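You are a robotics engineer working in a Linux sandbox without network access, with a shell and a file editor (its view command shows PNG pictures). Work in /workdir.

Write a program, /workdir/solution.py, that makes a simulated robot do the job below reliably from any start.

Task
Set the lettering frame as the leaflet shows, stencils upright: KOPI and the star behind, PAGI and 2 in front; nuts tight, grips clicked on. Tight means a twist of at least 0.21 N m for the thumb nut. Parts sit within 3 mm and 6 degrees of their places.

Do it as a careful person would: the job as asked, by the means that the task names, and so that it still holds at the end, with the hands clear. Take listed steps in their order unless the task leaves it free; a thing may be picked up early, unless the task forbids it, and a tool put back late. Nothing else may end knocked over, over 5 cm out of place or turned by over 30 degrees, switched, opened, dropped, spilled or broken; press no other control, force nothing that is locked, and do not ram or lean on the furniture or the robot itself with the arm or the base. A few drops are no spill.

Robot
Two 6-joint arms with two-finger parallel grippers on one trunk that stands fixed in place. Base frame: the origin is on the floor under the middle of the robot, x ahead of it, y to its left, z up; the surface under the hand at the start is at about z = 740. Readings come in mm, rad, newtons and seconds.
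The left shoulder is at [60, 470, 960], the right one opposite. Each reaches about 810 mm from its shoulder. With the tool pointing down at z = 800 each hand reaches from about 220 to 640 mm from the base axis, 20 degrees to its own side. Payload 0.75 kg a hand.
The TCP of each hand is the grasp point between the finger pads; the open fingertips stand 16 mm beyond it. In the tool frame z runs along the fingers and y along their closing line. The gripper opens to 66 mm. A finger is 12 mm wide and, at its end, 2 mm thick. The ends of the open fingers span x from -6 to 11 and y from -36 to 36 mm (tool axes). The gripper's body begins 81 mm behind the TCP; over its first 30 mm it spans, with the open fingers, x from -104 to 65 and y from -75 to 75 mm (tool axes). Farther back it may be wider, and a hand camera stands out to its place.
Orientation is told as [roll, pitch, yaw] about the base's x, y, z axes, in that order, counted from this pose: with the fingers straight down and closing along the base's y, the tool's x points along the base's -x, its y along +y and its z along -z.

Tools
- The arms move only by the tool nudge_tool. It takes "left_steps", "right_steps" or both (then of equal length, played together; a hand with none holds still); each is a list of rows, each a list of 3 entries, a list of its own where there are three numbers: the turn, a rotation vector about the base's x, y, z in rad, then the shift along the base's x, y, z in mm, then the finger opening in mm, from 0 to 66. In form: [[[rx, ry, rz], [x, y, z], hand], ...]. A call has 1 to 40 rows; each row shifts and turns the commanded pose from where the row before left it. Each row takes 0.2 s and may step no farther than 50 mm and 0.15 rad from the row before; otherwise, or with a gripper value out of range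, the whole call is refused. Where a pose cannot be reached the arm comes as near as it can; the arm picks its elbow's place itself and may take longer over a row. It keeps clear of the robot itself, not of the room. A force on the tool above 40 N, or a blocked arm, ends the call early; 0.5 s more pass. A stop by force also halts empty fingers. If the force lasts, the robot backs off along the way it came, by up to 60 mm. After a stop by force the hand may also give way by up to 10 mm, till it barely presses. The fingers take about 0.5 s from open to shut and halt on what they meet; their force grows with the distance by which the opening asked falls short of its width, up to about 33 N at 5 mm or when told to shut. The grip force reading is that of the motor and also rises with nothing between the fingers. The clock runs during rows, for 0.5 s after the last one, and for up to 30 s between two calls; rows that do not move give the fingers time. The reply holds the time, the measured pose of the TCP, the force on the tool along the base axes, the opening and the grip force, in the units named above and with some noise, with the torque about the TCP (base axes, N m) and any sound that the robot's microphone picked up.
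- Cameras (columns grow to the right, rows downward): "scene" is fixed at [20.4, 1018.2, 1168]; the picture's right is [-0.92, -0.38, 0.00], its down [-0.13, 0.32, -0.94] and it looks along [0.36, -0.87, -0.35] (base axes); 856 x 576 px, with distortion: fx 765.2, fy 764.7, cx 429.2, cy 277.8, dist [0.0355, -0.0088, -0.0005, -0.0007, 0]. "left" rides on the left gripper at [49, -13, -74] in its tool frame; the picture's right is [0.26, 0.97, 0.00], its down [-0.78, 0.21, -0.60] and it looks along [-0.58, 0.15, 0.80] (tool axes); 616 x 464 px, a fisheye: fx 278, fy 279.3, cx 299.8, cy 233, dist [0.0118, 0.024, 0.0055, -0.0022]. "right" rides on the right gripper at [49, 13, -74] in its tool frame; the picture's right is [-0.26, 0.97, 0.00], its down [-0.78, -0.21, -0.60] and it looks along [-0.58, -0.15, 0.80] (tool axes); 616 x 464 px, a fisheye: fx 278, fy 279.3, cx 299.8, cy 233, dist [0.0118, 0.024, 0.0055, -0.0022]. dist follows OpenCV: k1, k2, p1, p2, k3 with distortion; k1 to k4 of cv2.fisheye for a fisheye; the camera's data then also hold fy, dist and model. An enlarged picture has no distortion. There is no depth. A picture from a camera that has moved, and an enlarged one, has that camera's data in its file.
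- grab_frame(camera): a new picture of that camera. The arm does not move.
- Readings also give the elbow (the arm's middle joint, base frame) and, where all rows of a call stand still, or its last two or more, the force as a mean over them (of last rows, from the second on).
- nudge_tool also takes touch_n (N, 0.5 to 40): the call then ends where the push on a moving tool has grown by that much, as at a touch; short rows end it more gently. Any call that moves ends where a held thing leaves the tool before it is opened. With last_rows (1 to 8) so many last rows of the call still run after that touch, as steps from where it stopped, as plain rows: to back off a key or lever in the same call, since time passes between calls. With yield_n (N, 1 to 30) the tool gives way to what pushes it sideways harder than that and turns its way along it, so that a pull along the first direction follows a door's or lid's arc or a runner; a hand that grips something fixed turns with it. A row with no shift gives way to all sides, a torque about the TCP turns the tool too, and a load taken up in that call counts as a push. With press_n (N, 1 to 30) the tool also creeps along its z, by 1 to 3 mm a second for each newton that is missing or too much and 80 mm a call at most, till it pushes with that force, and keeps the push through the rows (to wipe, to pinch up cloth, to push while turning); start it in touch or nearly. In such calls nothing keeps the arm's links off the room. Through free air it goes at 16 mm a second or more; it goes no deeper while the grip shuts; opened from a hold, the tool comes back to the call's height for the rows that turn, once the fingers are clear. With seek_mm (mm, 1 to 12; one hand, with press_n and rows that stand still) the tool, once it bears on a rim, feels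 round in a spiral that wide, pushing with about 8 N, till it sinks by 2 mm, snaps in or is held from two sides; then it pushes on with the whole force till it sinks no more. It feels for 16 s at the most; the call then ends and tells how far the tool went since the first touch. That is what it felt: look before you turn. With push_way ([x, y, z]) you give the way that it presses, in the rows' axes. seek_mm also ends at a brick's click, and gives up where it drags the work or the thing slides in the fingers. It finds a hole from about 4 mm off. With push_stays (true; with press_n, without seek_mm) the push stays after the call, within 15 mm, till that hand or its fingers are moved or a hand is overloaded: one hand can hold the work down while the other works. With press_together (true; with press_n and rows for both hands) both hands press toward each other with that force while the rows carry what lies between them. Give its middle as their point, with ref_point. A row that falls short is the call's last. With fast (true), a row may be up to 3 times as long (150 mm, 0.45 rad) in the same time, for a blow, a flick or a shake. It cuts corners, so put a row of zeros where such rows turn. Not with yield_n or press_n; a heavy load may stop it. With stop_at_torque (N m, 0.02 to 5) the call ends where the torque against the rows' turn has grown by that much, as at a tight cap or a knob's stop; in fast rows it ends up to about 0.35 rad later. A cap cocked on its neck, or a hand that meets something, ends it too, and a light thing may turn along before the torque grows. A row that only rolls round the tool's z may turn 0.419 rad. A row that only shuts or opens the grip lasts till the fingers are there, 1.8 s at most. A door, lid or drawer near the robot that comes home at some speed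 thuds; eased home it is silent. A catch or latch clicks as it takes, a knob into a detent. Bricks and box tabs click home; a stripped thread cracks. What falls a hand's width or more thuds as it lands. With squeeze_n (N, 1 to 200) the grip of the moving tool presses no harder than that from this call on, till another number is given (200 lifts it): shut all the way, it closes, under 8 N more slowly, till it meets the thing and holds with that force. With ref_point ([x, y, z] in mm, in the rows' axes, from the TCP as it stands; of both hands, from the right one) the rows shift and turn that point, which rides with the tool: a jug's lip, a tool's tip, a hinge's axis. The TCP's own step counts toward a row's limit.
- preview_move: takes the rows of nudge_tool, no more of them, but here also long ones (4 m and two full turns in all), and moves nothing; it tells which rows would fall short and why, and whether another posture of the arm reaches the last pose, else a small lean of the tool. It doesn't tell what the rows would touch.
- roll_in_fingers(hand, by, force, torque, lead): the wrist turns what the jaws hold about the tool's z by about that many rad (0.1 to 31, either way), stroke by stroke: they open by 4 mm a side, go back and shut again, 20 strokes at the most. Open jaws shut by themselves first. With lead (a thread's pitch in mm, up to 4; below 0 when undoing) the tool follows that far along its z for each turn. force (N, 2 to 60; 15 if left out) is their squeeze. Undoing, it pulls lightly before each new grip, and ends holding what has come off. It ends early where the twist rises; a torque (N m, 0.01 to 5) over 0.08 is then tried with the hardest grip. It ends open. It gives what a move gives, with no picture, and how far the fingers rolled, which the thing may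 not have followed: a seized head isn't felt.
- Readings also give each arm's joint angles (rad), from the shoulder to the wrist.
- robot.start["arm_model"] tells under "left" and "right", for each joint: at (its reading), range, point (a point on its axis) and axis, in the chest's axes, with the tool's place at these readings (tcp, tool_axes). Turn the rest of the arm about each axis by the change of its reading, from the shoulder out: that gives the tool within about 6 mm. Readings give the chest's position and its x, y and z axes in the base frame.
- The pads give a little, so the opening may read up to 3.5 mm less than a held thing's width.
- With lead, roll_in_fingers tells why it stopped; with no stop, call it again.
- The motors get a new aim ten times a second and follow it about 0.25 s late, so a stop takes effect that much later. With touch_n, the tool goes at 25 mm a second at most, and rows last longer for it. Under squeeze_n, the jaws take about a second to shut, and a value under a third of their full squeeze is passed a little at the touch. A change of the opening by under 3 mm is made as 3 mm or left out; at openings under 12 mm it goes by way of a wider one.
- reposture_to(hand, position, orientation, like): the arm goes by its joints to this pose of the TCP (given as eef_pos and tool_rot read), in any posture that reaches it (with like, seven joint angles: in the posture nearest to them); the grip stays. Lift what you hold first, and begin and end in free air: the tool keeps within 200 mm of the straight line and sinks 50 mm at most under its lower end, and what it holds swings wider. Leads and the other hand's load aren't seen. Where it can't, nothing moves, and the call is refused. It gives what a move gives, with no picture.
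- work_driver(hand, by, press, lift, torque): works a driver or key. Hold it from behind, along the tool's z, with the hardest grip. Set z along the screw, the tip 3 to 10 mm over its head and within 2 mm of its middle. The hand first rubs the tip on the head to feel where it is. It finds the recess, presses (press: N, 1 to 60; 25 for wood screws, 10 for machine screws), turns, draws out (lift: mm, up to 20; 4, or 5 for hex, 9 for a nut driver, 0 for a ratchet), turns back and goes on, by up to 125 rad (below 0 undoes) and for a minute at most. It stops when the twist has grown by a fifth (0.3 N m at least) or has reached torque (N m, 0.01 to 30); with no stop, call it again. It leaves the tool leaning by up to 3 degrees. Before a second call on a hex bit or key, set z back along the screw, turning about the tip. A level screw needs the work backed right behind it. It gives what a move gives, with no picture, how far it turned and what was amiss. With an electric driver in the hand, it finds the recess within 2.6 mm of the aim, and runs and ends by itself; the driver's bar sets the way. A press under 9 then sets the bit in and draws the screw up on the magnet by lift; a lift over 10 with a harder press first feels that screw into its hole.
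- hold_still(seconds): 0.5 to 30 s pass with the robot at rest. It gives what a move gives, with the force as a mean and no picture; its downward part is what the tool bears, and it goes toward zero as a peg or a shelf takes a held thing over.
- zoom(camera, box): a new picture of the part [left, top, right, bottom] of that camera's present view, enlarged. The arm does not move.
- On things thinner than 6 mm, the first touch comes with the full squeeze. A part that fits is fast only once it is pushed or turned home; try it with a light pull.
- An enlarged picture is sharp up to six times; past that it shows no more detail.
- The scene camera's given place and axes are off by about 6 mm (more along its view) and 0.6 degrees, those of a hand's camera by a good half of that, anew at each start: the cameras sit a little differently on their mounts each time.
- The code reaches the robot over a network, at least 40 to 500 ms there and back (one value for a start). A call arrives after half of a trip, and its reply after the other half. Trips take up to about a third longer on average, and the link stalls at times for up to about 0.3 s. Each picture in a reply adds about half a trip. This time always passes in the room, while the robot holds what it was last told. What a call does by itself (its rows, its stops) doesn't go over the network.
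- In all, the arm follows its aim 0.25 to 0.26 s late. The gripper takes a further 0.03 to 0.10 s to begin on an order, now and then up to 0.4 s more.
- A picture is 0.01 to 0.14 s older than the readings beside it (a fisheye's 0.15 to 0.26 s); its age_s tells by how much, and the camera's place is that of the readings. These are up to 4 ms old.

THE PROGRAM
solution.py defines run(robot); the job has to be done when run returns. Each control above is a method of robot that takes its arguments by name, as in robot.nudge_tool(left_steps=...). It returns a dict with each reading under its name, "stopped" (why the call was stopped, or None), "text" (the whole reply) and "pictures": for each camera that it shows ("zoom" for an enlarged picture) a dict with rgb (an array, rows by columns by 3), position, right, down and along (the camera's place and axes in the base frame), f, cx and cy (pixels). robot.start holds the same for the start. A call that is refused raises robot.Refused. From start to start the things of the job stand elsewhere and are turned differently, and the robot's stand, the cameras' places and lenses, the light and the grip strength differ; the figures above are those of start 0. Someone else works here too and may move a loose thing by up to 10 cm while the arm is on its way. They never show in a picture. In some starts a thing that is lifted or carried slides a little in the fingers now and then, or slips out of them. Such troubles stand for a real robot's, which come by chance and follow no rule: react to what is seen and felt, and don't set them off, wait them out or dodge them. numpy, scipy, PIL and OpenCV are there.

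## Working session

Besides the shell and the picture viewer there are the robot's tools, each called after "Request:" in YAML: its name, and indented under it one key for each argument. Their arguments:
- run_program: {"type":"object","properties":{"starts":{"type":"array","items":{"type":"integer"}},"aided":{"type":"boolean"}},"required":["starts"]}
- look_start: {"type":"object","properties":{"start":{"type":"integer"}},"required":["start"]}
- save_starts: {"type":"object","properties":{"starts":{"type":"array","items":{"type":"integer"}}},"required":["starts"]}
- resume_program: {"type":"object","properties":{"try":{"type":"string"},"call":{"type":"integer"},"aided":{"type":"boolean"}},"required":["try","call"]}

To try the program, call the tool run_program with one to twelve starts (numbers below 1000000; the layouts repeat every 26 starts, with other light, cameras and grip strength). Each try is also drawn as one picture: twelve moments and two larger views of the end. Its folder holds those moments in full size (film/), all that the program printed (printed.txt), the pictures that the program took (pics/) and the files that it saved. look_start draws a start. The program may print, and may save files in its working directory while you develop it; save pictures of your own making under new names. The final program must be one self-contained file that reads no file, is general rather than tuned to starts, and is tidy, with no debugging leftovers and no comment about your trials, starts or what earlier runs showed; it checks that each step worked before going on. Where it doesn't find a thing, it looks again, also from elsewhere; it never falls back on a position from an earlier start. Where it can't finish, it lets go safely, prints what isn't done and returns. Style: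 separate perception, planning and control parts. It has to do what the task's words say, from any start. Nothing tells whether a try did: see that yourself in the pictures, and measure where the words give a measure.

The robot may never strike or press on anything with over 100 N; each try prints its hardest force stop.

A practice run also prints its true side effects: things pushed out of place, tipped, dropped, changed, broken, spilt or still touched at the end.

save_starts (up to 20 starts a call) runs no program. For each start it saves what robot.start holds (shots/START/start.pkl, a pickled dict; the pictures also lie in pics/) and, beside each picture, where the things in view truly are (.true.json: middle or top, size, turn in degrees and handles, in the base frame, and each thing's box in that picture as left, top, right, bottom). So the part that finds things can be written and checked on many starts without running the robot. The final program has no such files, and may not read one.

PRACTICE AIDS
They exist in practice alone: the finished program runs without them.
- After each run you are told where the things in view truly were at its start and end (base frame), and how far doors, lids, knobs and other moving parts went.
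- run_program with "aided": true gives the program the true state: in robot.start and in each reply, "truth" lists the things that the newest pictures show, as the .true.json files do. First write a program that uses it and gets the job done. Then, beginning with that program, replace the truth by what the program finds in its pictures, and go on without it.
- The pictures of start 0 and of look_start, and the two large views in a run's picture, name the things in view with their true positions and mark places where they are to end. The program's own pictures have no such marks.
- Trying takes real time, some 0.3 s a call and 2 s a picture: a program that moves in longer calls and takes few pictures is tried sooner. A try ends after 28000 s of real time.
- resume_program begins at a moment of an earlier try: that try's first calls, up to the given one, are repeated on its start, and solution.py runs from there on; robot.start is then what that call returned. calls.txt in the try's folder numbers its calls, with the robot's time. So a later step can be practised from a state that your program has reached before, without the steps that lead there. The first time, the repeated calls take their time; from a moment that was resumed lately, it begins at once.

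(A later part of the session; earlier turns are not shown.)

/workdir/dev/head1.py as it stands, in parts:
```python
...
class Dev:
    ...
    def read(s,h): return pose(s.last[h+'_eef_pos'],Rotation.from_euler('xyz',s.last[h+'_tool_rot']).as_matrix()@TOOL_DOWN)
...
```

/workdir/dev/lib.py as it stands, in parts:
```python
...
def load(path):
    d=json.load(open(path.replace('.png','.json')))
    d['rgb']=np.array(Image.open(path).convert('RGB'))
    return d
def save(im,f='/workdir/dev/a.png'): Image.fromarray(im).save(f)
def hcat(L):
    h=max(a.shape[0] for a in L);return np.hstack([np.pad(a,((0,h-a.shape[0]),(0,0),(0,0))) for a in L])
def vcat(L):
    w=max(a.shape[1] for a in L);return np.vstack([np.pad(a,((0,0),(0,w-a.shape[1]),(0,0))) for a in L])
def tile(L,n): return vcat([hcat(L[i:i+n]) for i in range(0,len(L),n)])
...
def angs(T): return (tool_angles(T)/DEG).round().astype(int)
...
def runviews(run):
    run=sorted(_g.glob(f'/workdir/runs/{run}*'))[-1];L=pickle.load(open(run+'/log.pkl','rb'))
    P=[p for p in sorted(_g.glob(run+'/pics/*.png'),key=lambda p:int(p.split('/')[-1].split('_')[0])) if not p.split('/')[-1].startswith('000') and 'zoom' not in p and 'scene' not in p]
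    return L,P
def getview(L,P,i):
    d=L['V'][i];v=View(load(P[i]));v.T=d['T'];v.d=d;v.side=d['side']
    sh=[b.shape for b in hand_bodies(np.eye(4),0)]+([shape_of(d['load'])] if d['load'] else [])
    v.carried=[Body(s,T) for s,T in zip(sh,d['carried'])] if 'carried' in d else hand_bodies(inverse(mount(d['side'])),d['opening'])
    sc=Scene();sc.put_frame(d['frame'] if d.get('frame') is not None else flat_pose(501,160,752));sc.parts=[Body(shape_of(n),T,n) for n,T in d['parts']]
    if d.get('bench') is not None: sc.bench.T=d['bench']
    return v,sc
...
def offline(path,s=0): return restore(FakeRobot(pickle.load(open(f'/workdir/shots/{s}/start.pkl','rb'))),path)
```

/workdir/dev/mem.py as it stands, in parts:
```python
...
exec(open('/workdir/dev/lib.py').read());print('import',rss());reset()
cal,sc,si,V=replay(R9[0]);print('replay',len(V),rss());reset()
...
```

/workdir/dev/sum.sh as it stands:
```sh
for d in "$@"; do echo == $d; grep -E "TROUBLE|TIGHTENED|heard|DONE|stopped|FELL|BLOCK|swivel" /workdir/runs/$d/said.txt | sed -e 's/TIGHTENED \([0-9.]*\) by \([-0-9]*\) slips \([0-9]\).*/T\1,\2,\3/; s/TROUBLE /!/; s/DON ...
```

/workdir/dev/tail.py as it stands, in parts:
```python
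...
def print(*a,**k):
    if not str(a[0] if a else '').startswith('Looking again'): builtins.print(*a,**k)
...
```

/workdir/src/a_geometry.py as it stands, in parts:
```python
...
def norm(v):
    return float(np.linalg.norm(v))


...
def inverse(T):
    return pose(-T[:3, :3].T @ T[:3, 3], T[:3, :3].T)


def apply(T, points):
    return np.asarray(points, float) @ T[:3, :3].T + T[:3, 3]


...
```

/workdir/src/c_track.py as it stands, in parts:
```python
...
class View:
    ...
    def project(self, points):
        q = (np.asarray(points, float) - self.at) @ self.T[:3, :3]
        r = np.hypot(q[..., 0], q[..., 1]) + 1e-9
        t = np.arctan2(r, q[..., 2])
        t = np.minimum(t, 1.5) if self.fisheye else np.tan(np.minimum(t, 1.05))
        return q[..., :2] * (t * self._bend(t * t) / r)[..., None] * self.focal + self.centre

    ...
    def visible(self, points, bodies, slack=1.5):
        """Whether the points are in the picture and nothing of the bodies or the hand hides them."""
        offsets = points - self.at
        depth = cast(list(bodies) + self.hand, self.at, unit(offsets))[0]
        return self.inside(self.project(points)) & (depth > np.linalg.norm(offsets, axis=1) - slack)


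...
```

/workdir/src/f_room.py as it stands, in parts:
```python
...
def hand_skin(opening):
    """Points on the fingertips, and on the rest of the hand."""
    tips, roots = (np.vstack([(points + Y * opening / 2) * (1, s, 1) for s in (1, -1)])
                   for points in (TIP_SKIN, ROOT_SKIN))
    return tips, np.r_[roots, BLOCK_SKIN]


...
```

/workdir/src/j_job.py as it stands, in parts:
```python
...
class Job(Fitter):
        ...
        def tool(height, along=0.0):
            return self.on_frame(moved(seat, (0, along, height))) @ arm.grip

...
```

Request:
run_program:
  starts: [44,71,73,76,48,49,69,29]

```text
start 44: the program ran to its end; ended at 2359 s after 1528 calls; force stops 0; side effects: none; picture: runs/045_start44/film.png
truly, at the start (base frame, mm): letter k stencil middle [513.0, -162.0, 760.0], turned -90.0 degrees; letter o stencil middle [347.0, -234.0, 760.0], turned -90.0 degrees; letter p stencil middle [596.0, -90.0, 760.0], turned -90.0 degrees; letter i stencil middle [430.0, -162.0, 760.0], turned -90.0 degrees; star stencil middle [603.0, -248.0, 760.0], turned -90.0 degrees; letter p stencil middle [347.0, -90.0, 760.0], turned -90.0 degrees; letter a stencil middle [418.0, -252.0, 760.0], turned 56.0 degrees; letter g stencil middle [596.0, -162.0, 760.0], turned -90.0 degrees; letter i stencil middle [513.0, -90.0, 760.0], turned -90.0 degrees; number two stencil middle [347.0, -162.0, 760.0], turned -90.0 degrees; clamp plate middle [471.0, 485.0, 765.0], turned 0.0 degrees; thumb nut middle [345.0, 268.0, 760.0], turned 135.0 degrees; thumb nut middle [310.0, 141.0, 760.0], turned -62.0 degrees; thumb nut middle [293.0, 11.0, 751.0], turned 14.0 degrees; thumb nut middle [290.0, 215.0, 754.0], turned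 84.0 degrees; lifting grip middle [353.0, 328.0, 772.0], turned -90.0 degrees
truly, at the end (base frame, mm): letter k stencil middle [534.0, 243.0, 766.0], turned -90.0 degrees; letter o stencil middle [534.0, 199.0, 766.0], turned -90.0 degrees; letter p stencil middle [457.0, 242.0, 766.0], turned -90.0 degrees; letter i stencil middle [535.0, 110.0, 766.0], turned -90.0 degrees; star stencil middle [535.0, 66.0, 766.0], turned -90.0 degrees; letter p stencil middle [534.0, 154.0, 766.0], turned -90.0 degrees; letter a stencil middle [457.0, 198.0, 766.0], turned -90.0 degrees; letter g stencil middle [457.0, 154.0, 766.0], turned -90.0 degrees; letter i stencil middle [457.0, 109.0, 766.0], turned -90.0 degrees; number two stencil middle [458.0, 65.0, 766.0], turned -90.0 degrees; clamp plate middle [496.0, 154.0, 779.0], turned 90.0 degrees; thumb nut middle [563.0, 22.0, 792.0], turned 26.0 degrees; thumb nut middle [430.0, 286.0, 792.0], turned -97.0 degrees; thumb nut middle [562.0, 286.0, 792.0], turned -84.0 degrees; thumb nut middle [431.0, 22.0, 792.0], turned -129.0 degrees; lifting grip middle [495.0, 326.0, 782.0], turned -110.0 degrees
OK troubles 1 bugs 0 MB 273

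start 71: the program ran to its end; ended at 1930 s after 1139 calls; force stops 0; side effects: none; picture: runs/045_start71/film.png
truly, at the start (base frame, mm): letter k stencil middle [513.0, -262.0, 760.0], turned -90.0 degrees; letter o stencil middle [347.0, -334.0, 760.0], turned -90.0 degrees; letter p stencil middle [596.0, -190.0, 760.0], turned -90.0 degrees; letter i stencil middle [425.0, -279.0, 760.0], turned -90.0 degrees; star stencil middle [596.0, -334.0, 760.0], turned -90.0 degrees; letter p stencil middle [347.0, -190.0, 760.0], turned -90.0 degrees; letter a stencil middle [430.0, -334.0, 760.0], turned -90.0 degrees; letter g stencil middle [596.0, -262.0, 760.0], turned -90.0 degrees; letter i stencil middle [513.0, -190.0, 760.0], turned -90.0 degrees; number two stencil middle [347.0, -262.0, 760.0], turned -90.0 degrees; clamp plate middle [471.0, 385.0, 765.0], turned 0.0 degrees; thumb nut middle [382.0, 196.0, 760.0], turned 93.0 degrees; thumb nut middle [307.0, 180.0, 760.0], turned 162.0 degrees; thumb nut middle [296.0, -101.0, 753.0], turned -136.0 degrees; thumb nut middle [369.0, 15.0, 760.0], turned 84.0 degrees; lifting grip middle [311.0, 266.0, 765.0], turned -87.0 degrees
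truly, at the end (base frame, mm): letter k stencil middle [528.0, 142.0, 766.0], turned -92.0 degrees; letter o stencil middle [527.0, 99.0, 766.0], turned -92.0 degrees; letter p stencil middle [451.0, 145.0, 766.0], turned -92.0 degrees; letter i stencil middle [524.0, 9.0, 766.0], turned -92.0 degrees; star stencil middle [522.0, -36.0, 766.0], turned -92.0 degrees; letter p stencil middle [525.0, 54.0, 766.0], turned -92.0 degrees; letter a stencil middle [450.0, 100.0, 766.0], turned -92.0 degrees; letter g stencil middle [447.0, 57.0, 766.0], turned -92.0 degrees; letter i stencil middle [447.0, 12.0, 766.0], turned -92.0 degrees; number two stencil middle [445.0, -33.0, 766.0], turned -92.0 degrees; clamp plate middle [487.0, 55.0, 779.0], turned 88.0 degrees; thumb nut middle [557.0, 185.0, 792.0], turned 57.0 degrees; thumb nut middle [549.0, -79.0, 792.0], turned 176.0 degrees; thumb nut middle [417.0, -75.0, 792.0], turned 22.0 degrees; thumb nut middle [425.0, 189.0, 792.0], turned 86.0 degrees; lifting grip middle [492.0, 227.0, 782.0], turned -142.0 degrees
OK troubles 2 bugs 0 MB 254

start 73: the program ran to its end; ended at 2690 s after 1506 calls; force stops 0; side effects: none; picture: runs/045_start73/film.png
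truly, at the start (base frame, mm): letter k stencil middle [513.0, -162.0, 760.0], turned -90.0 degrees; letter o stencil middle [347.0, -234.0, 760.0], turned -90.0 degrees; letter p stencil middle [596.0, -90.0, 760.0], turned -90.0 degrees; letter i stencil middle [430.0, -162.0, 760.0], turned -90.0 degrees; star stencil middle [596.0, -234.0, 760.0], turned -90.0 degrees; letter p stencil middle [347.0, -90.0, 760.0], turned -90.0 degrees; letter a stencil middle [430.0, -234.0, 760.0], turned -90.0 degrees; letter g stencil middle [596.0, -162.0, 760.0], turned -90.0 degrees; letter i stencil middle [513.0, -90.0, 760.0], turned -90.0 degrees; number two stencil middle [347.0, -162.0, 760.0], turned -90.0 degrees; clamp plate middle [471.0, 485.0, 765.0], turned 0.0 degrees; thumb nut middle [291.0, 39.0, 748.0], turned 69.0 degrees; thumb nut middle [330.0, -35.0, 760.0], turned 156.0 degrees; thumb nut middle [289.0, 104.0, 754.0], turned -94.0 degrees; thumb nut middle [307.0, 152.0, 760.0], turned -2.0 degrees; lifting grip middle [349.0, 113.0, 765.0], turned 178.0 degrees
truly, at the end (base frame, mm): letter k stencil middle [541.0, 252.0, 766.0], turned -91.0 degrees; letter o stencil middle [540.0, 207.0, 766.0], turned -91.0 degrees; letter p stencil middle [463.0, 253.0, 766.0], turned -91.0 degrees; letter i stencil middle [540.0, 119.0, 766.0], turned -91.0 degrees; star stencil middle [539.0, 74.0, 766.0], turned -91.0 degrees; letter p stencil middle [540.0, 163.0, 766.0], turned -91.0 degrees; letter a stencil middle [462.0, 208.0, 766.0], turned -91.0 degrees; letter g stencil middle [462.0, 164.0, 766.0], turned -91.0 degrees; letter i stencil middle [461.0, 120.0, 766.0], turned -91.0 degrees; number two stencil middle [461.0, 75.0, 766.0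], turned -90.0 degrees; clamp plate middle [502.0, 163.0, 779.0], turned 89.0 degrees; thumb nut middle [569.0, 294.0, 792.0], turned 91.0 degrees; thumb nut middle [566.0, 30.0, 792.0], turned 116.0 degrees; thumb nut middle [434.0, 32.0, 792.0], turned -3.0 degrees; thumb nut middle [437.0, 296.0, 792.0], turned -69.0 degrees; lifting grip middle [503.0, 335.0, 782.0], turned 172.0 degrees
OK troubles 0 bugs 0 MB 274

start 76: the program ran to its end; ended at 2254 s after 1091 calls; force stops 0; side effects: none; picture: runs/045_start76/film.png
truly, at the start (base frame, mm): letter k stencil middle [563.0, -212.0, 760.0], turned -90.0 degrees; letter o stencil middle [385.0, -280.0, 760.0], turned -144.0 degrees; letter p stencil middle [646.0, -140.0, 760.0], turned -90.0 degrees; letter i stencil middle [480.0, -212.0, 760.0], turned -90.0 degrees; star stencil middle [646.0, -284.0, 760.0], turned -90.0 degrees; letter p stencil middle [397.0, -140.0, 760.0], turned -90.0 degrees; letter a stencil middle [480.0, -284.0, 760.0], turned -90.0 degrees; letter g stencil middle [646.0, -212.0, 760.0], turned -90.0 degrees; letter i stencil middle [563.0, -140.0, 760.0], turned -90.0 degrees; number two stencil middle [397.0, -212.0, 760.0], turned -90.0 degrees; clamp plate middle [521.0, 435.0, 765.0], turned 0.0 degrees; thumb nut middle [344.0, 279.0, 753.0], turned 39.0 degrees; thumb nut middle [342.0, 83.0, 750.0], turned 146.0 degrees; thumb nut middle [344.0, -37.0, 751.0], turned 27.0 degrees; thumb nut middle [416.0, -6.0, 760.0], turned 17.0 degrees; lifting grip middle [420.0, 58.0, 765.0], turned -34.0 degrees
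truly, at the end (base frame, mm): letter k stencil middle [573.0, 184.0, 766.0], turned -92.0 degrees; letter o stencil middle [572.0, 140.0, 766.0], turned -92.0 degrees; letter p stencil middle [496.0, 186.0, 766.0], turned -92.0 degrees; letter i stencil middle [569.0, 51.0, 766.0], turned -92.0 degrees; star stencil middle [568.0, 6.0, 766.0], turned -92.0 degrees; letter p stencil middle [571.0, 95.0, 766.0], turned -91.0 degrees; letter a stencil middle [495.0, 142.0, 766.0], turned -92.0 degrees; letter g stencil middle [494.0, 98.0, 766.0], turned -92.0 degrees; letter i stencil middle [491.0, 53.0, 766.0], turned -92.0 degrees; number two stencil middle [490.0, 8.0, 766.0], turned -92.0 degrees; clamp plate middle [533.0, 98.0, 779.0], turned 88.0 degrees; thumb nut middle [342.0, 279.0, 752.0], turned 41.0 degrees; thumb nut middle [602.0, 226.0, 792.0], turned 91.0 degrees; thumb nut middle [470.0, 231.0, 792.0], turned 1.0 degrees; thumb nut middle [594.0, -37.0, 792.0], turned 95.0 degrees; lifting grip middle [616.0, 308.0, 772.0], turned 177.0 degrees
FAILED OutOfReach('no grip reaches') ['the clamp plate']
troubles 13 bugs 0 MB 258

start 48: the program ran to its end; ended at 2518 s after 1466 calls; force stops 0; side effects: none; picture: runs/045_start48/film.png
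truly, at the start (base frame, mm): letter k stencil middle [516.0, -150.0, 760.0], turned 109.0 degrees; letter o stencil middle [336.0, -234.0, 760.0], turned -126.0 degrees; letter p stencil middle [596.0, -90.0, 760.0], turned -90.0 degrees; letter i stencil middle [430.0, -162.0, 760.0], turned -90.0 degrees; star stencil middle [596.0, -234.0, 760.0], turned -90.0 degrees; letter p stencil middle [347.0, -90.0, 760.0], turned -90.0 degrees; letter a stencil middle [430.0, -234.0, 760.0], turned -90.0 degrees; letter g stencil middle [596.0, -162.0, 760.0], turned -90.0 degrees; letter i stencil middle [513.0, -90.0, 760.0], turned -90.0 degrees; number two stencil middle [347.0, -162.0, 760.0], turned -90.0 degrees; clamp plate middle [471.0, 485.0, 765.0], turned 0.0 degrees; thumb nut middle [378.0, 259.0, 760.0], turned -105.0 degrees; thumb nut middle [330.0, 209.0, 760.0], turned -84.0 degrees; thumb nut middle [295.0, 160.0, 752.0], turned -144.0 degrees; thumb nut middle [307.0, 70.0, 760.0], turned -61.0 degrees; lifting grip middle [365.0, 306.0, 765.0], turned 178.0 degrees
truly, at the end (base frame, mm): letter k stencil middle [540.0, 244.0, 766.0], turned -92.0 degrees; letter o stencil middle [538.0, 199.0, 766.0], turned -92.0 degrees; letter p stencil middle [462.0, 246.0, 766.0], turned -92.0 degrees; letter i stencil middle [534.0, 110.0, 766.0], turned -92.0 degrees; star stencil middle [532.0, 66.0, 766.0], turned -92.0 degrees; letter p stencil middle [536.0, 155.0, 766.0], turned -92.0 degrees; letter a stencil middle [460.0, 202.0, 766.0], turned -92.0 degrees; letter g stencil middle [459.0, 158.0, 766.0], turned -92.0 degrees; letter i stencil middle [457.0, 114.0, 766.0], turned -92.0 degrees; number two stencil middle [455.0, 69.0,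 766.0], turned -92.0 degrees; clamp plate middle [498.0, 156.0, 779.0], turned 87.0 degrees; thumb nut middle [437.0, 291.0, 792.0], turned 57.0 degrees; thumb nut middle [569.0, 285.0, 792.0], turned -154.0 degrees; thumb nut middle [426.0, 27.0, 792.0], turned -84.0 degrees; thumb nut middle [558.0, 21.0, 792.0], turned 76.0 degrees; lifting grip middle [490.0, -16.0, 782.0], turned -116.0 degrees
OK troubles 0 bugs 0 MB 274

start 49: the program ran to its end; ended at 1063 s after 494 calls; force stops 0; side effects: none; picture: runs/045_start49/film.png
truly, at the start (base frame, mm): letter k stencil middle [513.0, -162.0, 760.0], turned -90.0 degrees; letter o stencil middle [347.0, -234.0, 760.0], turned -90.0 degrees; letter p stencil middle [596.0, -90.0, 760.0], turned -90.0 degrees; letter i stencil middle [430.0, -162.0, 760.0], turned -90.0 degrees; star stencil middle [611.0, -241.0, 760.0], turned -106.0 degrees; letter p stencil middle [329.0, -97.0, 760.0], turned -136.0 degrees; letter a stencil middle [430.0, -234.0, 760.0], turned -90.0 degrees; letter g stencil middle [596.0, -162.0, 760.0], turned -90.0 degrees; letter i stencil middle [513.0, -90.0, 760.0], turned -90.0 degrees; number two stencil middle [347.0, -162.0, 760.0], turned -90.0 degrees; clamp plate middle [471.0, 485.0, 765.0], turned 0.0 degrees; thumb nut middle [294.0, 210.0, 752.0], turned -103.0 degrees; thumb nut middle [316.0, 137.0, 760.0], turned 57.0 degrees; thumb nut middle [338.0, 77.0, 760.0], turned -115.0 degrees; thumb nut middle [295.0, 4.0, 751.0], turned -179.0 degrees; lifting grip middle [321.0, 307.0, 765.0], turned -21.0 degrees
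truly, at the end (base frame, mm): letter k stencil middle [542.0, 244.0, 784.0], turned -101.0 degrees; letter o stencil middle [540.0, 204.0, 766.0], turned -90.0 degrees; letter p stencil middle [461.0, 250.0, 766.0], turned -90.0 degrees; letter i stencil middle [540.0, 116.0, 766.0], turned -90.0 degrees; star stencil middle [539.0, 71.0, 766.0], turned -90.0 degrees; letter p stencil middle [540.0, 160.0, 766.0], turned -90.0 degrees; letter a stencil middle [461.0, 205.0, 766.0], turned -90.0 degrees; letter g stencil middle [461.0, 161.0, 766.0], turned -90.0 degrees; letter i stencil middle [462.0, 116.0, 766.0], turned -90.0 degrees; number two stencil middle [463.0, 71.0, 766.0], turned -90.0 degrees; clamp plate middle [471.0, 485.0, 765.0], turned 0.0 degrees; thumb nut middle [294.0, 210.0, 752.0], turned -103.0 degrees; thumb nut middle [359.0, 356.0, 760.0], turned -38.0 degrees; thumb nut middle [343.0, 218.0, 760.0], turned -22.0 degrees; thumb nut middle [348.0, 263.0, 760.0], turned -157.0 degrees; lifting grip middle [321.0, 307.0, 765.0], turned -21.0 degrees
FAILED OutOfReach('no hand reaches there') ['the front row']
troubles 8 bugs 0 MB 475

start 69: the program ran to its end; ended at 1883 s after 1101 calls; force stops 0; side effects: none; picture: runs/045_start69/film.png
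truly, at the start (base frame, mm): letter k stencil middle [513.0, -262.0, 760.0], turned -90.0 degrees; letter o stencil middle [347.0, -334.0, 760.0], turned -90.0 degrees; letter p stencil middle [596.0, -190.0, 760.0], turned -90.0 degrees; letter i stencil middle [430.0, -262.0, 760.0], turned -90.0 degrees; star stencil middle [596.0, -334.0, 760.0], turned -90.0 degrees; letter p stencil middle [347.0, -190.0, 760.0], turned -90.0 degrees; letter a stencil middle [430.0, -334.0, 760.0], turned -90.0 degrees; letter g stencil middle [596.0, -262.0, 760.0], turned -90.0 degrees; letter i stencil middle [525.0, -178.0, 760.0], turned -166.0 degrees; number two stencil middle [347.0, -262.0, 760.0], turned -90.0 degrees; clamp plate middle [471.0, 385.0, 765.0], turned 0.0 degrees; thumb nut middle [308.0, -57.0, 760.0], turned -2.0 degrees; thumb nut middle [296.0, 143.0, 753.0], turned 101.0 degrees; thumb nut middle [314.0, 4.0, 760.0], turned -143.0 degrees; thumb nut middle [357.0, 78.0, 760.0], turned 176.0 degrees; lifting grip middle [353.0, 228.0, 772.0], turned -90.0 degrees
truly, at the end (base frame, mm): letter k stencil middle [515.0, 149.0, 766.0], turned -90.0 degrees; letter o stencil middle [514.0, 104.0, 766.0], turned -90.0 degrees; letter p stencil middle [437.0, 148.0, 766.0], turned -90.0 degrees; letter i stencil middle [515.0, 15.0, 766.0], turned -90.0 degrees; star stencil middle [514.0, -30.0, 766.0], turned -90.0 degrees; letter p stencil middle [514.0, 59.0, 766.0], turned -90.0 degrees; letter a stencil middle [437.0, 104.0, 766.0], turned -90.0 degrees; letter g stencil middle [437.0, 60.0, 766.0], turned -90.0 degrees; letter i stencil middle [437.0, 15.0, 766.0], turned -90.0 degrees; number two stencil middle [436.0, -30.0, 766.0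], turned -90.0 degrees; clamp plate middle [476.0, 60.0, 779.0], turned 90.0 degrees; thumb nut middle [409.0, -72.0, 792.0], turned -76.0 degrees; thumb nut middle [410.0, 192.0, 792.0], turned 13.0 degrees; lifting grip middle [476.0, 232.0, 782.0], turned -124.0 degrees; lifting grip middle [475.0, -112.0, 782.0], turned -99.0 degrees; number seven stencil middle [513.0, -334.0, 760.0], turned -90.0 degrees
OK troubles 0 bugs 0 MB 269

start 29: the program ran to its end; ended at 2065 s after 1155 calls; force stops 0; side effects: none; picture: runs/045_start29/film.png
truly, at the start (base frame, mm): letter k stencil middle [523.0, -104.0, 760.0], turned -57.0 degrees; letter o stencil middle [347.0, -184.0, 760.0], turned -90.0 degrees; letter p stencil middle [596.0, -40.0, 760.0], turned -90.0 degrees; letter i stencil middle [430.0, -112.0, 760.0], turned -90.0 degrees; star stencil middle [596.0, -184.0, 760.0], turned -90.0 degrees; letter p stencil middle [347.0, -40.0, 760.0], turned -90.0 degrees; letter a stencil middle [430.0, -184.0, 760.0], turned -90.0 degrees; letter g stencil middle [596.0, -112.0, 760.0], turned -90.0 degrees; letter i stencil middle [513.0, -40.0, 760.0], turned -90.0 degrees; number two stencil middle [337.0, -106.0, 760.0], turned 20.0 degrees; clamp plate middle [471.0, 535.0, 765.0], turned 0.0 degrees; thumb nut middle [356.0, 386.0, 760.0], turned 1.0 degrees; thumb nut middle [356.0, 120.0, 760.0], turned -64.0 degrees; thumb nut middle [289.0, 261.0, 754.0], turned 92.0 degrees; thumb nut middle [358.0, 300.0, 760.0], turned 110.0 degrees; lifting grip middle [266.0, 405.0, 753.0], turned -173.0 degrees
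truly, at the end (base frame, mm): letter k stencil middle [533.0, 307.0, 766.0], turned -88.0 degrees; letter o stencil middle [535.0, 263.0, 766.0], turned -87.0 degrees; letter p stencil middle [456.0, 304.0, 766.0], turned -88.0 degrees; letter i stencil middle [538.0, 174.0, 766.0], turned -88.0 degrees; star stencil middle [539.0, 130.0, 766.0], turned -88.0 degrees; letter p stencil middle [537.0, 219.0, 766.0], turned -88.0 degrees; letter a stencil middle [457.0, 260.0, 766.0], turned -88.0 degrees; letter g stencil middle [459.0, 215.0, 766.0], turned -88.0 degrees; letter i stencil middle [461.0, 171.0, 766.0], turned -88.0 degrees; clamp plate middle [498.0, 217.0, 779.0], turned 92.0 degrees; thumb nut middle [437.0, 83.0, 792.0], turned -28.0 degrees; thumb nut middle [427.0, 346.0, 792.0], turned 98.0 degrees; lifting grip middle [491.0, 389.0, 782.0], turned 99.0 degrees; lifting grip middle [504.0, 45.0, 782.0], turned -170.0 degrees; red t-shirt middle [510.0, -487.0, 766.0], its own corners (two of the hem, then the upper outer ends) [[502.0, -505.0, 741.0], [561.0, -471.0, 741.0], [597.0, -449.0, 745.0], [437.0, -553.0, 741.0]], the middle of its top edge [625.0, -487.0, 741.0], 24% lying open; lettering board middle [471.0, 210.0, 750.0], turned -90.0 degrees
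OK troubles 4 bugs 0 MB 258
```

```bash
cd /workdir; sort -k2 -n dev/memlog.txt | tail -2; awk 'NR%12==0' dev/memlog.txt | paste -sd'|'; sh dev/sum.sh 045_start44 045_start71 045_start73 045_start48 045_start69 045_start29 045_start76 045_start49
```

```text
00:36:12 1743 2240 4.24
00:47:42 1748 2236 0.58
00:39:42 1592 2391 1.08|00:45:42 1661 2322 1.04|00:51:43 1521 2463 0.20|00:57:43 1516 2468 0.20|01:03:43 1524 2460 0.07|01:09:43 1519 2465 0.45|01:15:44 1518 2466 0.16|01:21:44 1515 2469 0.16|01:27:44 1386 2598 0.39|01:33:44 981 3003 0.22|01:39:44 841 3143 0.10|01:45:45 547 3437 0.12|01:51:45 322 3662 0.04
== 045_start44
#|#|#|#|#| swivels [40.8 23. 37.8 18.8 33.6 12.8 31.6]|!set_nut fingers did not close on nut t 1231.4|#| T0.29,173,4| T0.43,73,1| T0.38,82,1| T0.33,116,1| T0.33,2,1| T0.34,38,1| T0.33,6,1| T0.34,6,1| T0.33,2,1| T0.33,6,1| T0.32,2,1| T0.34,6,1|#| ['heard: snap'] t 2282.9| ['heard: snap'] t 2352.2|#|#
== 045_start71
#|#|#|!set_stencil part is not where it was t 343.8|#|#|!set_nut part is not where it was t 1179.3|#| T0.33,143,1| T0.38,107,1| T0.33,110,1| T0.33,112,1| T0.33,2,1| T0.38,35,1| T0.44,13,1| T0.35,2,1| T0.35,2,1| T0.42,5,1| T0.34,1,1| T0.34,2,1|#| ['heard: snap'] t 1838.0| ['heard: snap'] t 1900.5|#|#
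== 045_start73
#|#|#|#|#|#| T0.34,152,3| T0.33,66,1| T0.33,79,1| T0.34,136,1| T0.44,2,1| T0.34,49,1| T0.35,13,1| T0.40,5,1| T0.33,2,1| T0.39,14,1| T0.35,2,1| T0.43,4,1|#| ['heard: snap'] t 2607.0| ['heard: snap'] t 2681.6|#|#
== 045_start48
#|#|#|#|#|#| T0.28,156,4| T0.33,78,1| T0.35,98,1| T0.38,123,1| T0.31,14,4| T0.34,58,1| T0.33,6,1| T0.39,5,1| T0.35,9,2| T0.38,1,1| T0.37,10,1| T0.34,2,1|#| ['heard: snap'] t 2436.4| ['heard: snap'] t 2509.9|#|#
== 045_start69
#|#|#|#|#|#| T0.34,149,1| T0.33,80,1| T0.34,100,1| T0.33,109,1| T0.39,2,1| T0.34,42,1| T0.32,10,1| T0.34,5,1| T0.35,5,1| T0.36,10,1| T0.38,6,1| T0.37,2,1|#| ['heard: snap'] t 1846.0| swivels [41.1 34.2 22.2 8.6 18.9 7.2 20. ]| ['heard: snap'] t 1876.9|#|#
== 045_start29
#|#|!set_stencil stencil has not sunk into its pocket t 113.5|#|!set_stencil stencil has not sunk into its pocket t 404.8|#|#|!set_nut part is not where it was t 815.2|!set_nut part is not where it was t 1338.4|#| T0.32,140,1| T0.34,94,1| T0.32,106,1| T0.34,114,1| T0.36,2,1| T0.33,46,1| T0.34,6,1| T0.38,2,1| T0.32,2,1| T0.32,1,1| T0.33,2,1| T0.35,2,1|#| ['heard: snap'] t 2013.2| ['heard: snap'] t 2053.9|#|#
== 045_start76
#|#|!set_stencil part is not where it was t 418.4|#|#|#| swivels [49.5 32.9 35. 8. 26.1 12.8 11. ]|!set_nut no grip reaches t 1935.1|!set_nut no grip reaches t 1938.8|!set_nut no grip reaches t 1941.5|!set_nut no grip reaches t 1999.7|!set_nut no grip reaches t 2056.5|!set_nut no grip reaches t 2060.2|!set_nut no grip reaches t 2063.2|!set_nut no grip reaches t 2121.6|!set_nut no grip reaches t 2150.8|!set_nut no grip reaches t 2154.6|!set_nut no grip reaches t 2157.3|!set_nut no grip reaches t 2215.4| j.work_through(step);say('#
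== 045_start49
#|#|#|#|!set_stencil part is not where it was put t 645.1|!set_stencil no grip reaches t 823.4|!set_stencil no grip reaches t 851.2|!set_stencil no grip reaches t 912.9|!slide_frame no hand reaches there t 991.2|!slide_frame no hand reaches there t 996.7|!slide_frame no hand reaches there t 999.2|!slide_frame no hand reaches there t 1056.8| j.work_through(step);say('#
```

```bash
cd /workdir && grep -n "pick K" runs/045_start49/said.txt; awk '/pick K/{f=1} /DONE the back/{f=0} f' runs/045_start49/said.txt | cut -c1-170 | tail -24; echo ....; awk '/CHECKPOINT s4/{f=1} f' runs/045_start49/said.txt | cut -c1-170 | head -52
```

```text
74:pick K [ 513.9 -169.9  760. ] right 40.0 [0 0 0] skew 0 cost 7.1 last False t 279.4
83:pick K [362.3 -17.1 759.7] left 52.0 [90 -8  0] skew 0 cost 3.4 last True t 310.9
pick K [ 513.9 -169.9  760. ] right 40.0 [0 0 0] skew 0 cost 7.1 last False t 279.4
  [35] right NOT PLACED 1.0 28 0 [ 0.1  0.  -0.1] [ 0.  0. -0.]
  seen 0.88 [ 0.  -0.1  0. ] view 35
  sign K [ 4.8 90. ] K [ 4.8 59.1 60.7]
  miss [-0.7  0.3  0.1] opening 38.9 grip force 32.9
  lifted [ 0.1  1.1 26. ]
  grip 0.75 [-0.   0.1 -0.2] [-0.2 -0.  -0.1] view 36 True 0.89 75 [ 0. -0.  0.]
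  place [361. -16. 760.] [0 0 0] hover miss [ 0.8 -0.3 -0.9] end miss [ 0.9 -0.8  0. ] [0.7 1.8 2.6]
  lies 0.88 [ 1.3 -1.1 -0.3]
pick K [362.3 -17.1 759.7] left 52.0 [90 -8  0] skew 0 cost 3.4 last True t 310.9
  seen 0.87 [-0.2 -0.6 -0.2] view 38
  sign K [ 3.6 90.1] K [ 3.6 57.6 59.6]
  miss [-0.7  1.1  0.5] opening 50.8 grip force 33.4
  lifted [-1.2 -0.8 26.5]
  grip 0.74 [ 0.7 -0.   0.2] [0.5 0.4 0.2] view 39 True 1.0 130 [-0.1 -0.1 -0.3]
  place [541.  241.1 768. ] [90 -7  0] hover miss [ 0.2  0.5 -0.7] end miss [0.7 0.5 1.5] [-7.3  4.5  4.5]
  place [541.  241.1 768. ] [90 -7  0] hover miss [ 0.2  0.5 -0.7] end miss [0.8 0.4 1.5] [-2.2  1.1  6.4]
  place [541.  241.1 768. ] [90 -7  0] hover miss [ 0.2  0.5 -0.7] end miss [-0.7 -0.5  0.3] [ 1.2 -0.3  2.2]
  sign K [ 7.9 93.4] K [ 7.9 60.5 66.3]
  seated K 0.87 [-0.2 -0.4 -0.3] [-1.1 -0.   0.5] slide [0.2 0.  0.1] view 40
....
CHECKPOINT s4 t 622.2
  review * [72, 76]
      0.84 [-0.5  0.6  0.1  0.1  0.3  0.2] True
  review I [91, 82]
      0.88 [-0.2  0.9  0.2  0.6  0.1  0.3] True
  review P [50, 88]
      0.83 [-0.2  0.6  0.3 -0.   0.4  0.1] True
  review O [89, 91]
      0.75 [ 0.2 -0.1 -0.1  0.4 -0.  -0. ] True
  review K [50, 60]
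      0.33 [0. 0. 0. 0. 0. 0.] False
  review 2 [77, 62]
      0.74 [ 0.2 -0.1  0.4  0.2  0.2  0. ] True
  review I [91, 76]
      0.84 [-0.4  0.4 -0.1 -0.1  0.1 -0. ] True
  review G [65, 88]
      0.79 [-0.5  0.5 -0.3 -0.3  0.1 -0.1] True
  review A [80, 91]
      0.8 [-0.8  0.9  0.3 -0.2  0.2  0. ] True
  review P [82, 56]
      0.85 [-0.6  0.7 -0.1  0.3  0.2  0.2] True
TROUBLE set_stencil the part is not where it was put t 645.1
  found [] of ['K']
  found [] of ['K']
  found [] of ['K']
  found [] of ['K']
  found [('K', [544, 236, 784], 109)] of ['K']
TROUBLE set_stencil no grip reaches t 823.4
TROUBLE set_stencil no grip reaches t 851.2
TROUBLE set_stencil no grip reaches t 912.9
shortfall 25.886413954359114
pick nut [316.9 128.6 760.5] left 27.5 [80 -1  0] skew 0 cost 3.5 last True t 912.9
  seen 0.77 [0.1 0.  0.2] view 111
  miss [-0.8  0.3  0.5] opening 26.7 grip force 32.8
  lifted [-0.6 -0.5 26.6]
  grip 0.78 [-0.4 -0.   0.2] [-0.2 -2.9 -0.2] view 112 True 1.0 33 [ 0.   0.  -0.1]
  place [361.  347.  760.1] [-15  -3   0] hover miss [-0.3  0.6 -1.4] end miss [0.2 0.5 0.4] [-5.1  2.8  8.3]
  lies 0.72 [-0.5  0.7  0.5]
pick nut [339.1  68.9 760.2] left 27.5 [-92   0   0] skew 0 cost 3.6 last True t 945.5
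  seen 0.85 [-0.1 -0.   0.3] view 114
  miss [-0.4 -1.3 -0.4] opening 26.7 grip force 32.9
  lifted [-1.5  0.3 24. ]
  grip 0.82 [-0.2  0.   0.1] [-0.2 -2.4  0.1] view 115 False 1.0 12 [0.  0.1 0. ]
  place [344.  211.  760.1] [ 0 -2  0] hover miss [-0.5 -0.5 -1. ] end miss [ 0.4 -1.5  0.6] [-1.8  2.1  3.3]
  [116] left NOT PLACED 1.0 26 0 [-0.   0.1 -0.1] [0. 0. 0.]
  lies 0.73 [ 0.3 -1.6  0.4]
pick nut [295.1  -3.6 752. ] left 27.5 [-21   4   8] skew 0 cost 4.1 last True t 968.1
  seen 0.78 [-0.5 -0.6  0.1] view 117
  miss [ 1.3 -0.  -0.6] opening 26.9 grip force 33.3
  lifted [-0.2 -0.1 23.7]
  grip 0.77 [-0.6 -0.1  0.9] [-0.2 -1.1 -0.1] view 118 True 1.0 38 [-0.1  0.  -0. ]
  place [348.  256.  760.1] [  0 -16   0] hover miss [-0.6 -0.4 -0.3] end miss [ 1.4 -1.   0.7] [-1.6  1.   3.7]
```

```bash
cd /workdir && cat > dev/track.py <<'E'
exec(open('/workdir/dev/lib.py').read())
run=sys.argv[1];p=np.array(eval(sys.argv[2]),float);a,b=int(sys.argv[3]),int(sys.argv[4]);rad=float(sys.argv[5]) if len(sys.argv)>5 else 55
L,P=runviews(run);ims=[]
for i in range(a,min(b,len(L['V']))):
    v,sc=getview(L,P,i)
    if not v.visible(p[None],[])[0]: continue
    c=v.project(p);r=max(int(rad*278/norm(v.at-p)),20)
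    im=cv2.getRectSubPix(v.rgb,(2*r,2*r),tuple(map(float,c)));im=cv2.resize(im,(220,220),interpolation=cv2.INTER_CUBIC)
    cv2.putText(im,'%d %s t%.0f'%(i,v.side[0],v.d['t']),(3,14),0,.5,(255,255,0));ims.append(im)
save(tile(ims[:40],8))
E
python3 dev/track.py 045_start49 541,245,772 39 80; awk '/CHECKPOINT s3/{f=1} /CHECKPOINT s4/{f=0} f' runs/045_start49/said.txt | grep "pick\|seated\|heard\|SURP" | cut -c1-150
```

```text
pick 2 [ 347.9 -169.5  760. ] left 52.0 [ 90 -37   0] skew 0 cost 5.6 last True t 340.7
  seated 2 0.86 [ 0.1 -0.8 -1.1] [ 0.  -0.2  0.1] slide [0.3 0.  0.1] view 43
pick I [514.  -97.8 760. ] right 52.0 [-90 -15   0] skew 0 cost 7.0 last False t 364.8
pick I [361.  -16.2 760.1] left 52.0 [157   0   0] skew 0 cost 3.4 last True t 396.2
  seated I 0.75 [-0.6  0.2 -0.7] [1.3 0.3 0.1] slide [-0.1  0.  -0. ] view 49
pick G [ 597.  -170.2  760. ] right 40.0 [180 -15   0] skew 0 cost 7.4 last False t 433.5
pick G [361.8 -15.8 759.7] left 52.0 [90 -7  0] skew 0 cost 3.4 last True t 465.8
  seated G 0.82 [-0.7  0.2  0.4] [-0.7 -0.4  0. ] slide [ 0.3 -0.3  0. ] view 55
pick A [ 430.7 -242.   760. ] right 40.0 [0 0 0] skew 0 cost 7.0 last False t 496.6
pick A [360.7 -17.2 759.9] left 52.0 [90 -8  0] skew 0 cost 3.4 last True t 526.0
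  seated A 0.86 [-0.6  0.2  0.4] [-1.   0.   0.2] slide [ 0.6  0.  -0. ] view 61
pick P [597.  -98.2 760. ] right 40.0 [-180  -23    0] skew 0 cost 8.2 last False t 553.6
pick P [362.1 -17.1 760. ] left 52.0 [67 -7  0] skew 0 cost 3.4 last True t 586.9
  seated P 0.85 [-0.5  0.5  0.2] [-1.1  0.2  0.3] slide [ 0.3 -0.7 -0.1] view 67
```

View /workdir/dev/a.png

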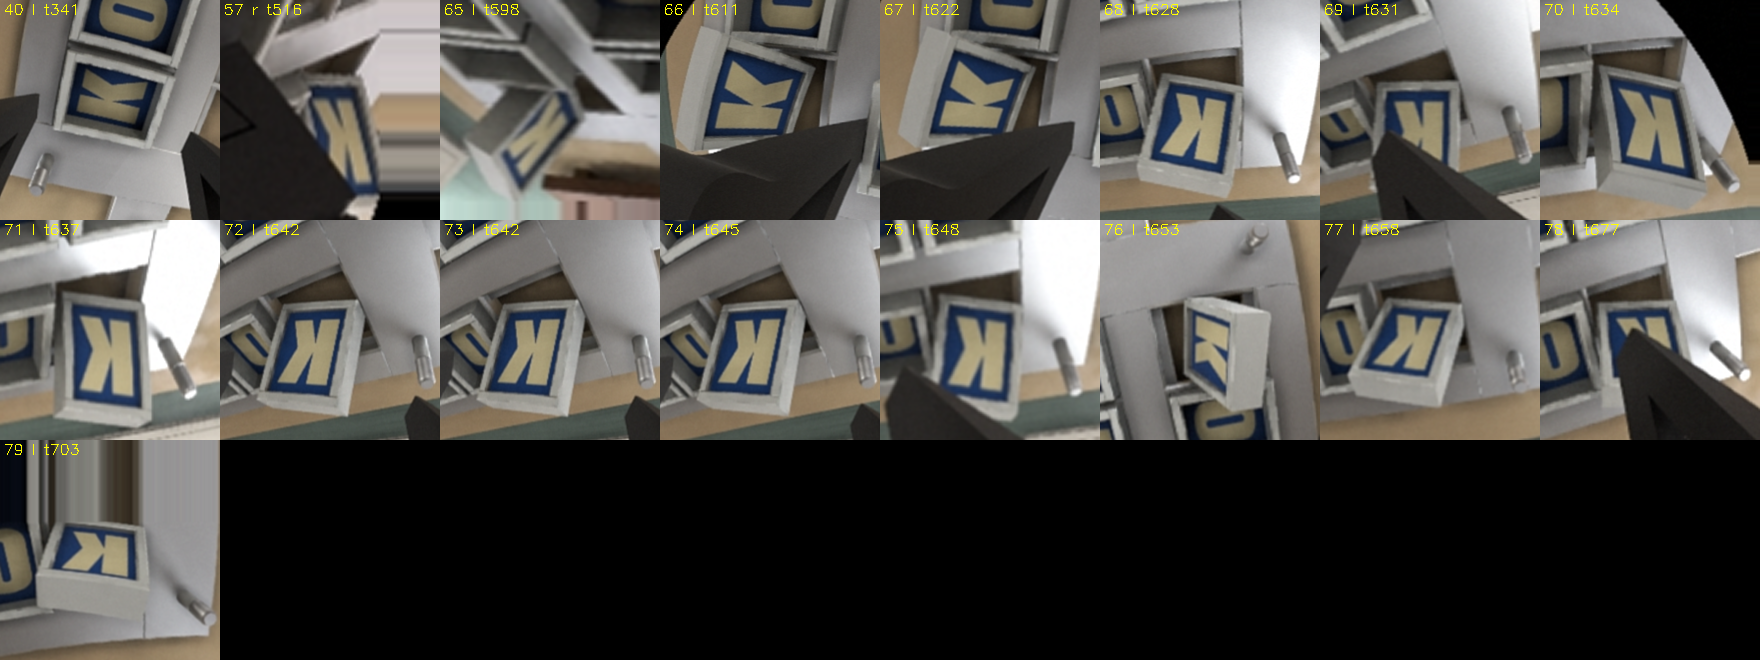

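```bash
cd /workdir && ls runs/045_start49/film; cat > dev/near.py <<'E'
exec(open('/workdir/dev/lib.py').read())
run=sys.argv[1];p=np.array(eval(sys.argv[2]),float);a,b=float(sys.argv[3]),float(sys.argv[4]);s=int(run.split('start')[1])
j=offline(f'runs/{run}/{sys.argv[5]}.ckpt',s%26);L=pickle.load(open(f'runs/{run}/log.pkl','rb'))
for e in L['A']:
    if a<e['t']<b:
        T=j.calibration.tool(e['side'],e['reading']);q=apply(inverse(T),p);d=np.linalg.norm(np.vstack(hand_skin(e['opening']))-q,axis=1).min()
        if d<90: print(e['t'],e['side'],T[:3,3].round(),angs(T),'in tool',q.round(),'dist %.0f'%d,e['force'])
E
python3 dev/near.py 045_start49 541,245,774 335 520 s3; python3 dev/track.py 045_start49 541,245,790 40 66 90
```

```text
00_0s.png
01_41s.png
02_76s.png
03_113s.png
04_165s.png
05_243s.png
06_302s.png
07_425s.png
08_594s.png
09_823s.png
10_924s.png
11_1063s.png
335.6 left [542. 247. 784.] [90 -7  0] in tool [ 1.  1. 11.] dist 25 [-7.3  4.5  4.5]
336.8 left [542. 247. 784.] [90 -7  0] in tool [ 1.  1. 11.] dist 25 [-2.2  1.1  6.4]
338.0 left [540. 246. 783.] [90 -7  0] in tool [-0. -1.  9.] dist 25 [ 1.2 -0.3  2.2]
339.4 left [539. 247. 782.] [90 -7  1] in tool [ 1. -2.  8.] dist 28 [ 2.8 -1.   1.5]
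340.7 left [541. 246. 818.] [90 -7  1] in tool [-5. -0. 43.] dist 40 [ 0.9 -0.3 -2.7]
356.8 left [465.  74. 802.] [ 90 -38   0] in tool [-152.  -76.  -83.] dist 67 [1.3 0.3 2.5]
359.0 left [464.  75. 789.] [ 90 -38   0] in tool [-144.  -78.  -92.] dist 62 [1.2 0.8 2.4]
360.2 left [463.  73. 789.] [ 90 -38   0] in tool [-144.  -78.  -94.] dist 63 [ 2.2 -1.1  0.9]
361.6 left [463.  72. 781.] [ 90 -38   0] in tool [-140.  -78. -102.] dist 60 [-5.1  4.4  2.6]
363.4 left [463.  72. 781.] [ 90 -38   0] in tool [-140.  -78. -102.] dist 61 [-3.3  1.8  1. ]
364.8 left [463.  71. 818.] [ 90 -38   1] in tool [-163.  -79.  -74.] dist 78 [ 0.9 -0.7 -3.9]
486.5 left [462. 156. 803.] [90 -7  0] in tool [-92. -79.  17.] dist 89 [ 1.6 -0.8  2.6]
489.1 left [462. 156. 791.] [90 -7  1] in tool [-90. -79.   4.] dist 80 [-6.2  3.9  1.8]
490.2 left [463. 156. 791.] [90 -7  1] in tool [-90. -78.   5.] dist 80 [-6.   3.9  0.8]
492.0 left [465. 156. 785.] [90 -7  0] in tool [-90. -76.  -1.] dist 76 [-1.9  0.4  6. ]
493.4 left [463. 157. 782.] [90 -7  1] in tool [-88. -79.  -3.] dist 74 [ 3.8 -3.5  0.9]
495.2 left [462. 158. 782.] [90 -7  1] in tool [-87. -79.  -3.] dist 72 [ 0.2 -0.5  0.1]
```

View /workdir/runs/045_start49/film.png

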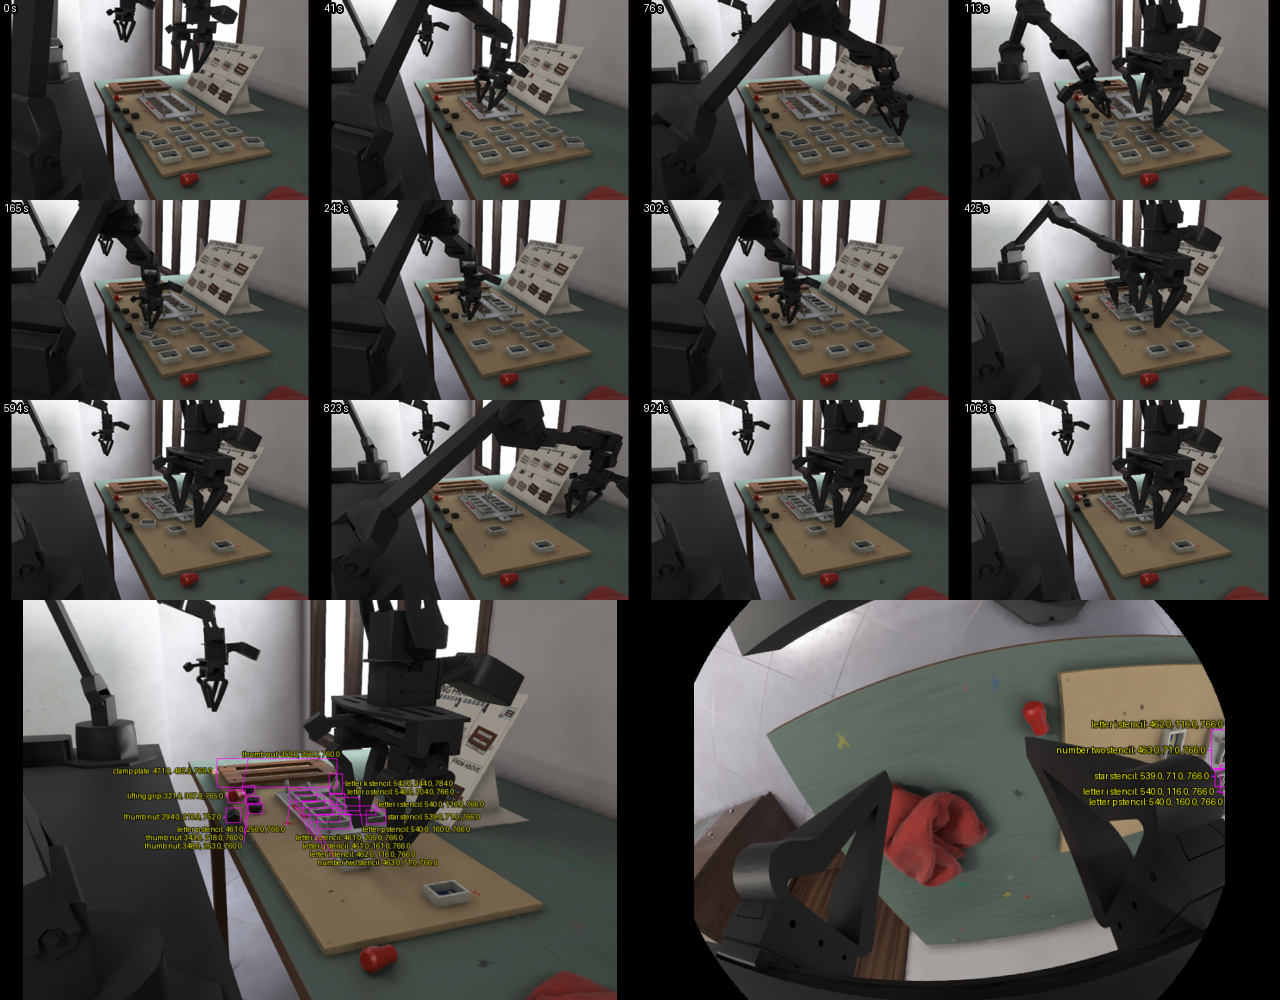

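```bash
cd /workdir && python3 - <<'E'
exec(open('/workdir/dev/lib.py').read())
a=np.array(Image.open('dev/a.png').convert('RGB'));ims=[]
for f in ('06_302s','07_425s','08_594s'):
    im=np.array(Image.open(f'runs/045_start49/film/{f}.png').convert('RGB'));h,w=im.shape[:2];ims.append(cv2.resize(im[int(h*.38):int(h*.62),int(w*.4):int(w*.66)],None,fx=2.5,fy=2.5,interpolation=cv2.INTER_CUBIC))
L,P=runviews('045_start49')
save(vcat([a,hcat(ims),hcat([cv2.resize(getview(L,P,i)[0].rgb,None,fx=.7,fy=.7) for i in (46,47,52,53)])]))
E
grep -n "pick K\|seated K\|dragged\|CHECK\|TROUBLE" runs/038_start17/said.txt | cut -c1-120 | head -20; grep -c . runs/04[0-3]_start17/said.txt runs/039_start17/said.txt
```

```text
6:CHECKPOINT s1 t 44.0
9:CHECKPOINT s2 t 44.0
45:TROUBLE set_stencil the stencil has not sunk into its pocket t 150.9
46:TROUBLE set_stencil no grip reaches t 158.1
47:TROUBLE set_stencil no grip reaches t 160.3
48:TROUBLE set_stencil no grip reaches t 208.4
66:pick K [ 492.3 -272.   759.7] right 52 [-95  -1   0] skew 0 cost 7.5 last False t 259.2
68:TROUBLE set_stencil the part is not where it was t 267.6
70:pick K [ 420.3 -285.2  760. ] right 52 [84  0  0] skew 0 cost 7.4 last False t 279.7
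77:pick K [362.5 -31.1 759.7] left 52 [-68   8   0] skew 0 cost 3.6 last True t 300.1
85:  seated K 0.8 [-0.5  0.5  0.9] [ 0.7 -0.2  0.4] slide [ 0.4 -0.2 -0.3] view 58
86:TROUBLE set_stencil no grip reaches t 326.3
87:TROUBLE set_stencil no grip reaches t 331.2
88:TROUBLE set_stencil no grip reaches t 333.1
89:TROUBLE set_stencil no grip reaches t 375.8
109:  dragged [-15.   -5.5  -0.    0.    0.    0.3] [ 14.5 -11.2  -5.7] 30.0
110:  dragged [-6.7 -5.3 -0.   0.   0.  -1.1] [12.9 -7.6 -4.3] 30.0
111:  dragged [-1.7 -2.4 -0.   0.   0.  -1.9] [ 5.2  2.1 -4.6] 30.0
115:TROUBLE set_stencil the part is not where it was t 473.1
118:TROUBLE set_stencil no grip reaches t 485.1
runs/043_start17/said.txt:97grep: runs/039_start17/said.txt: No such file or directory
```

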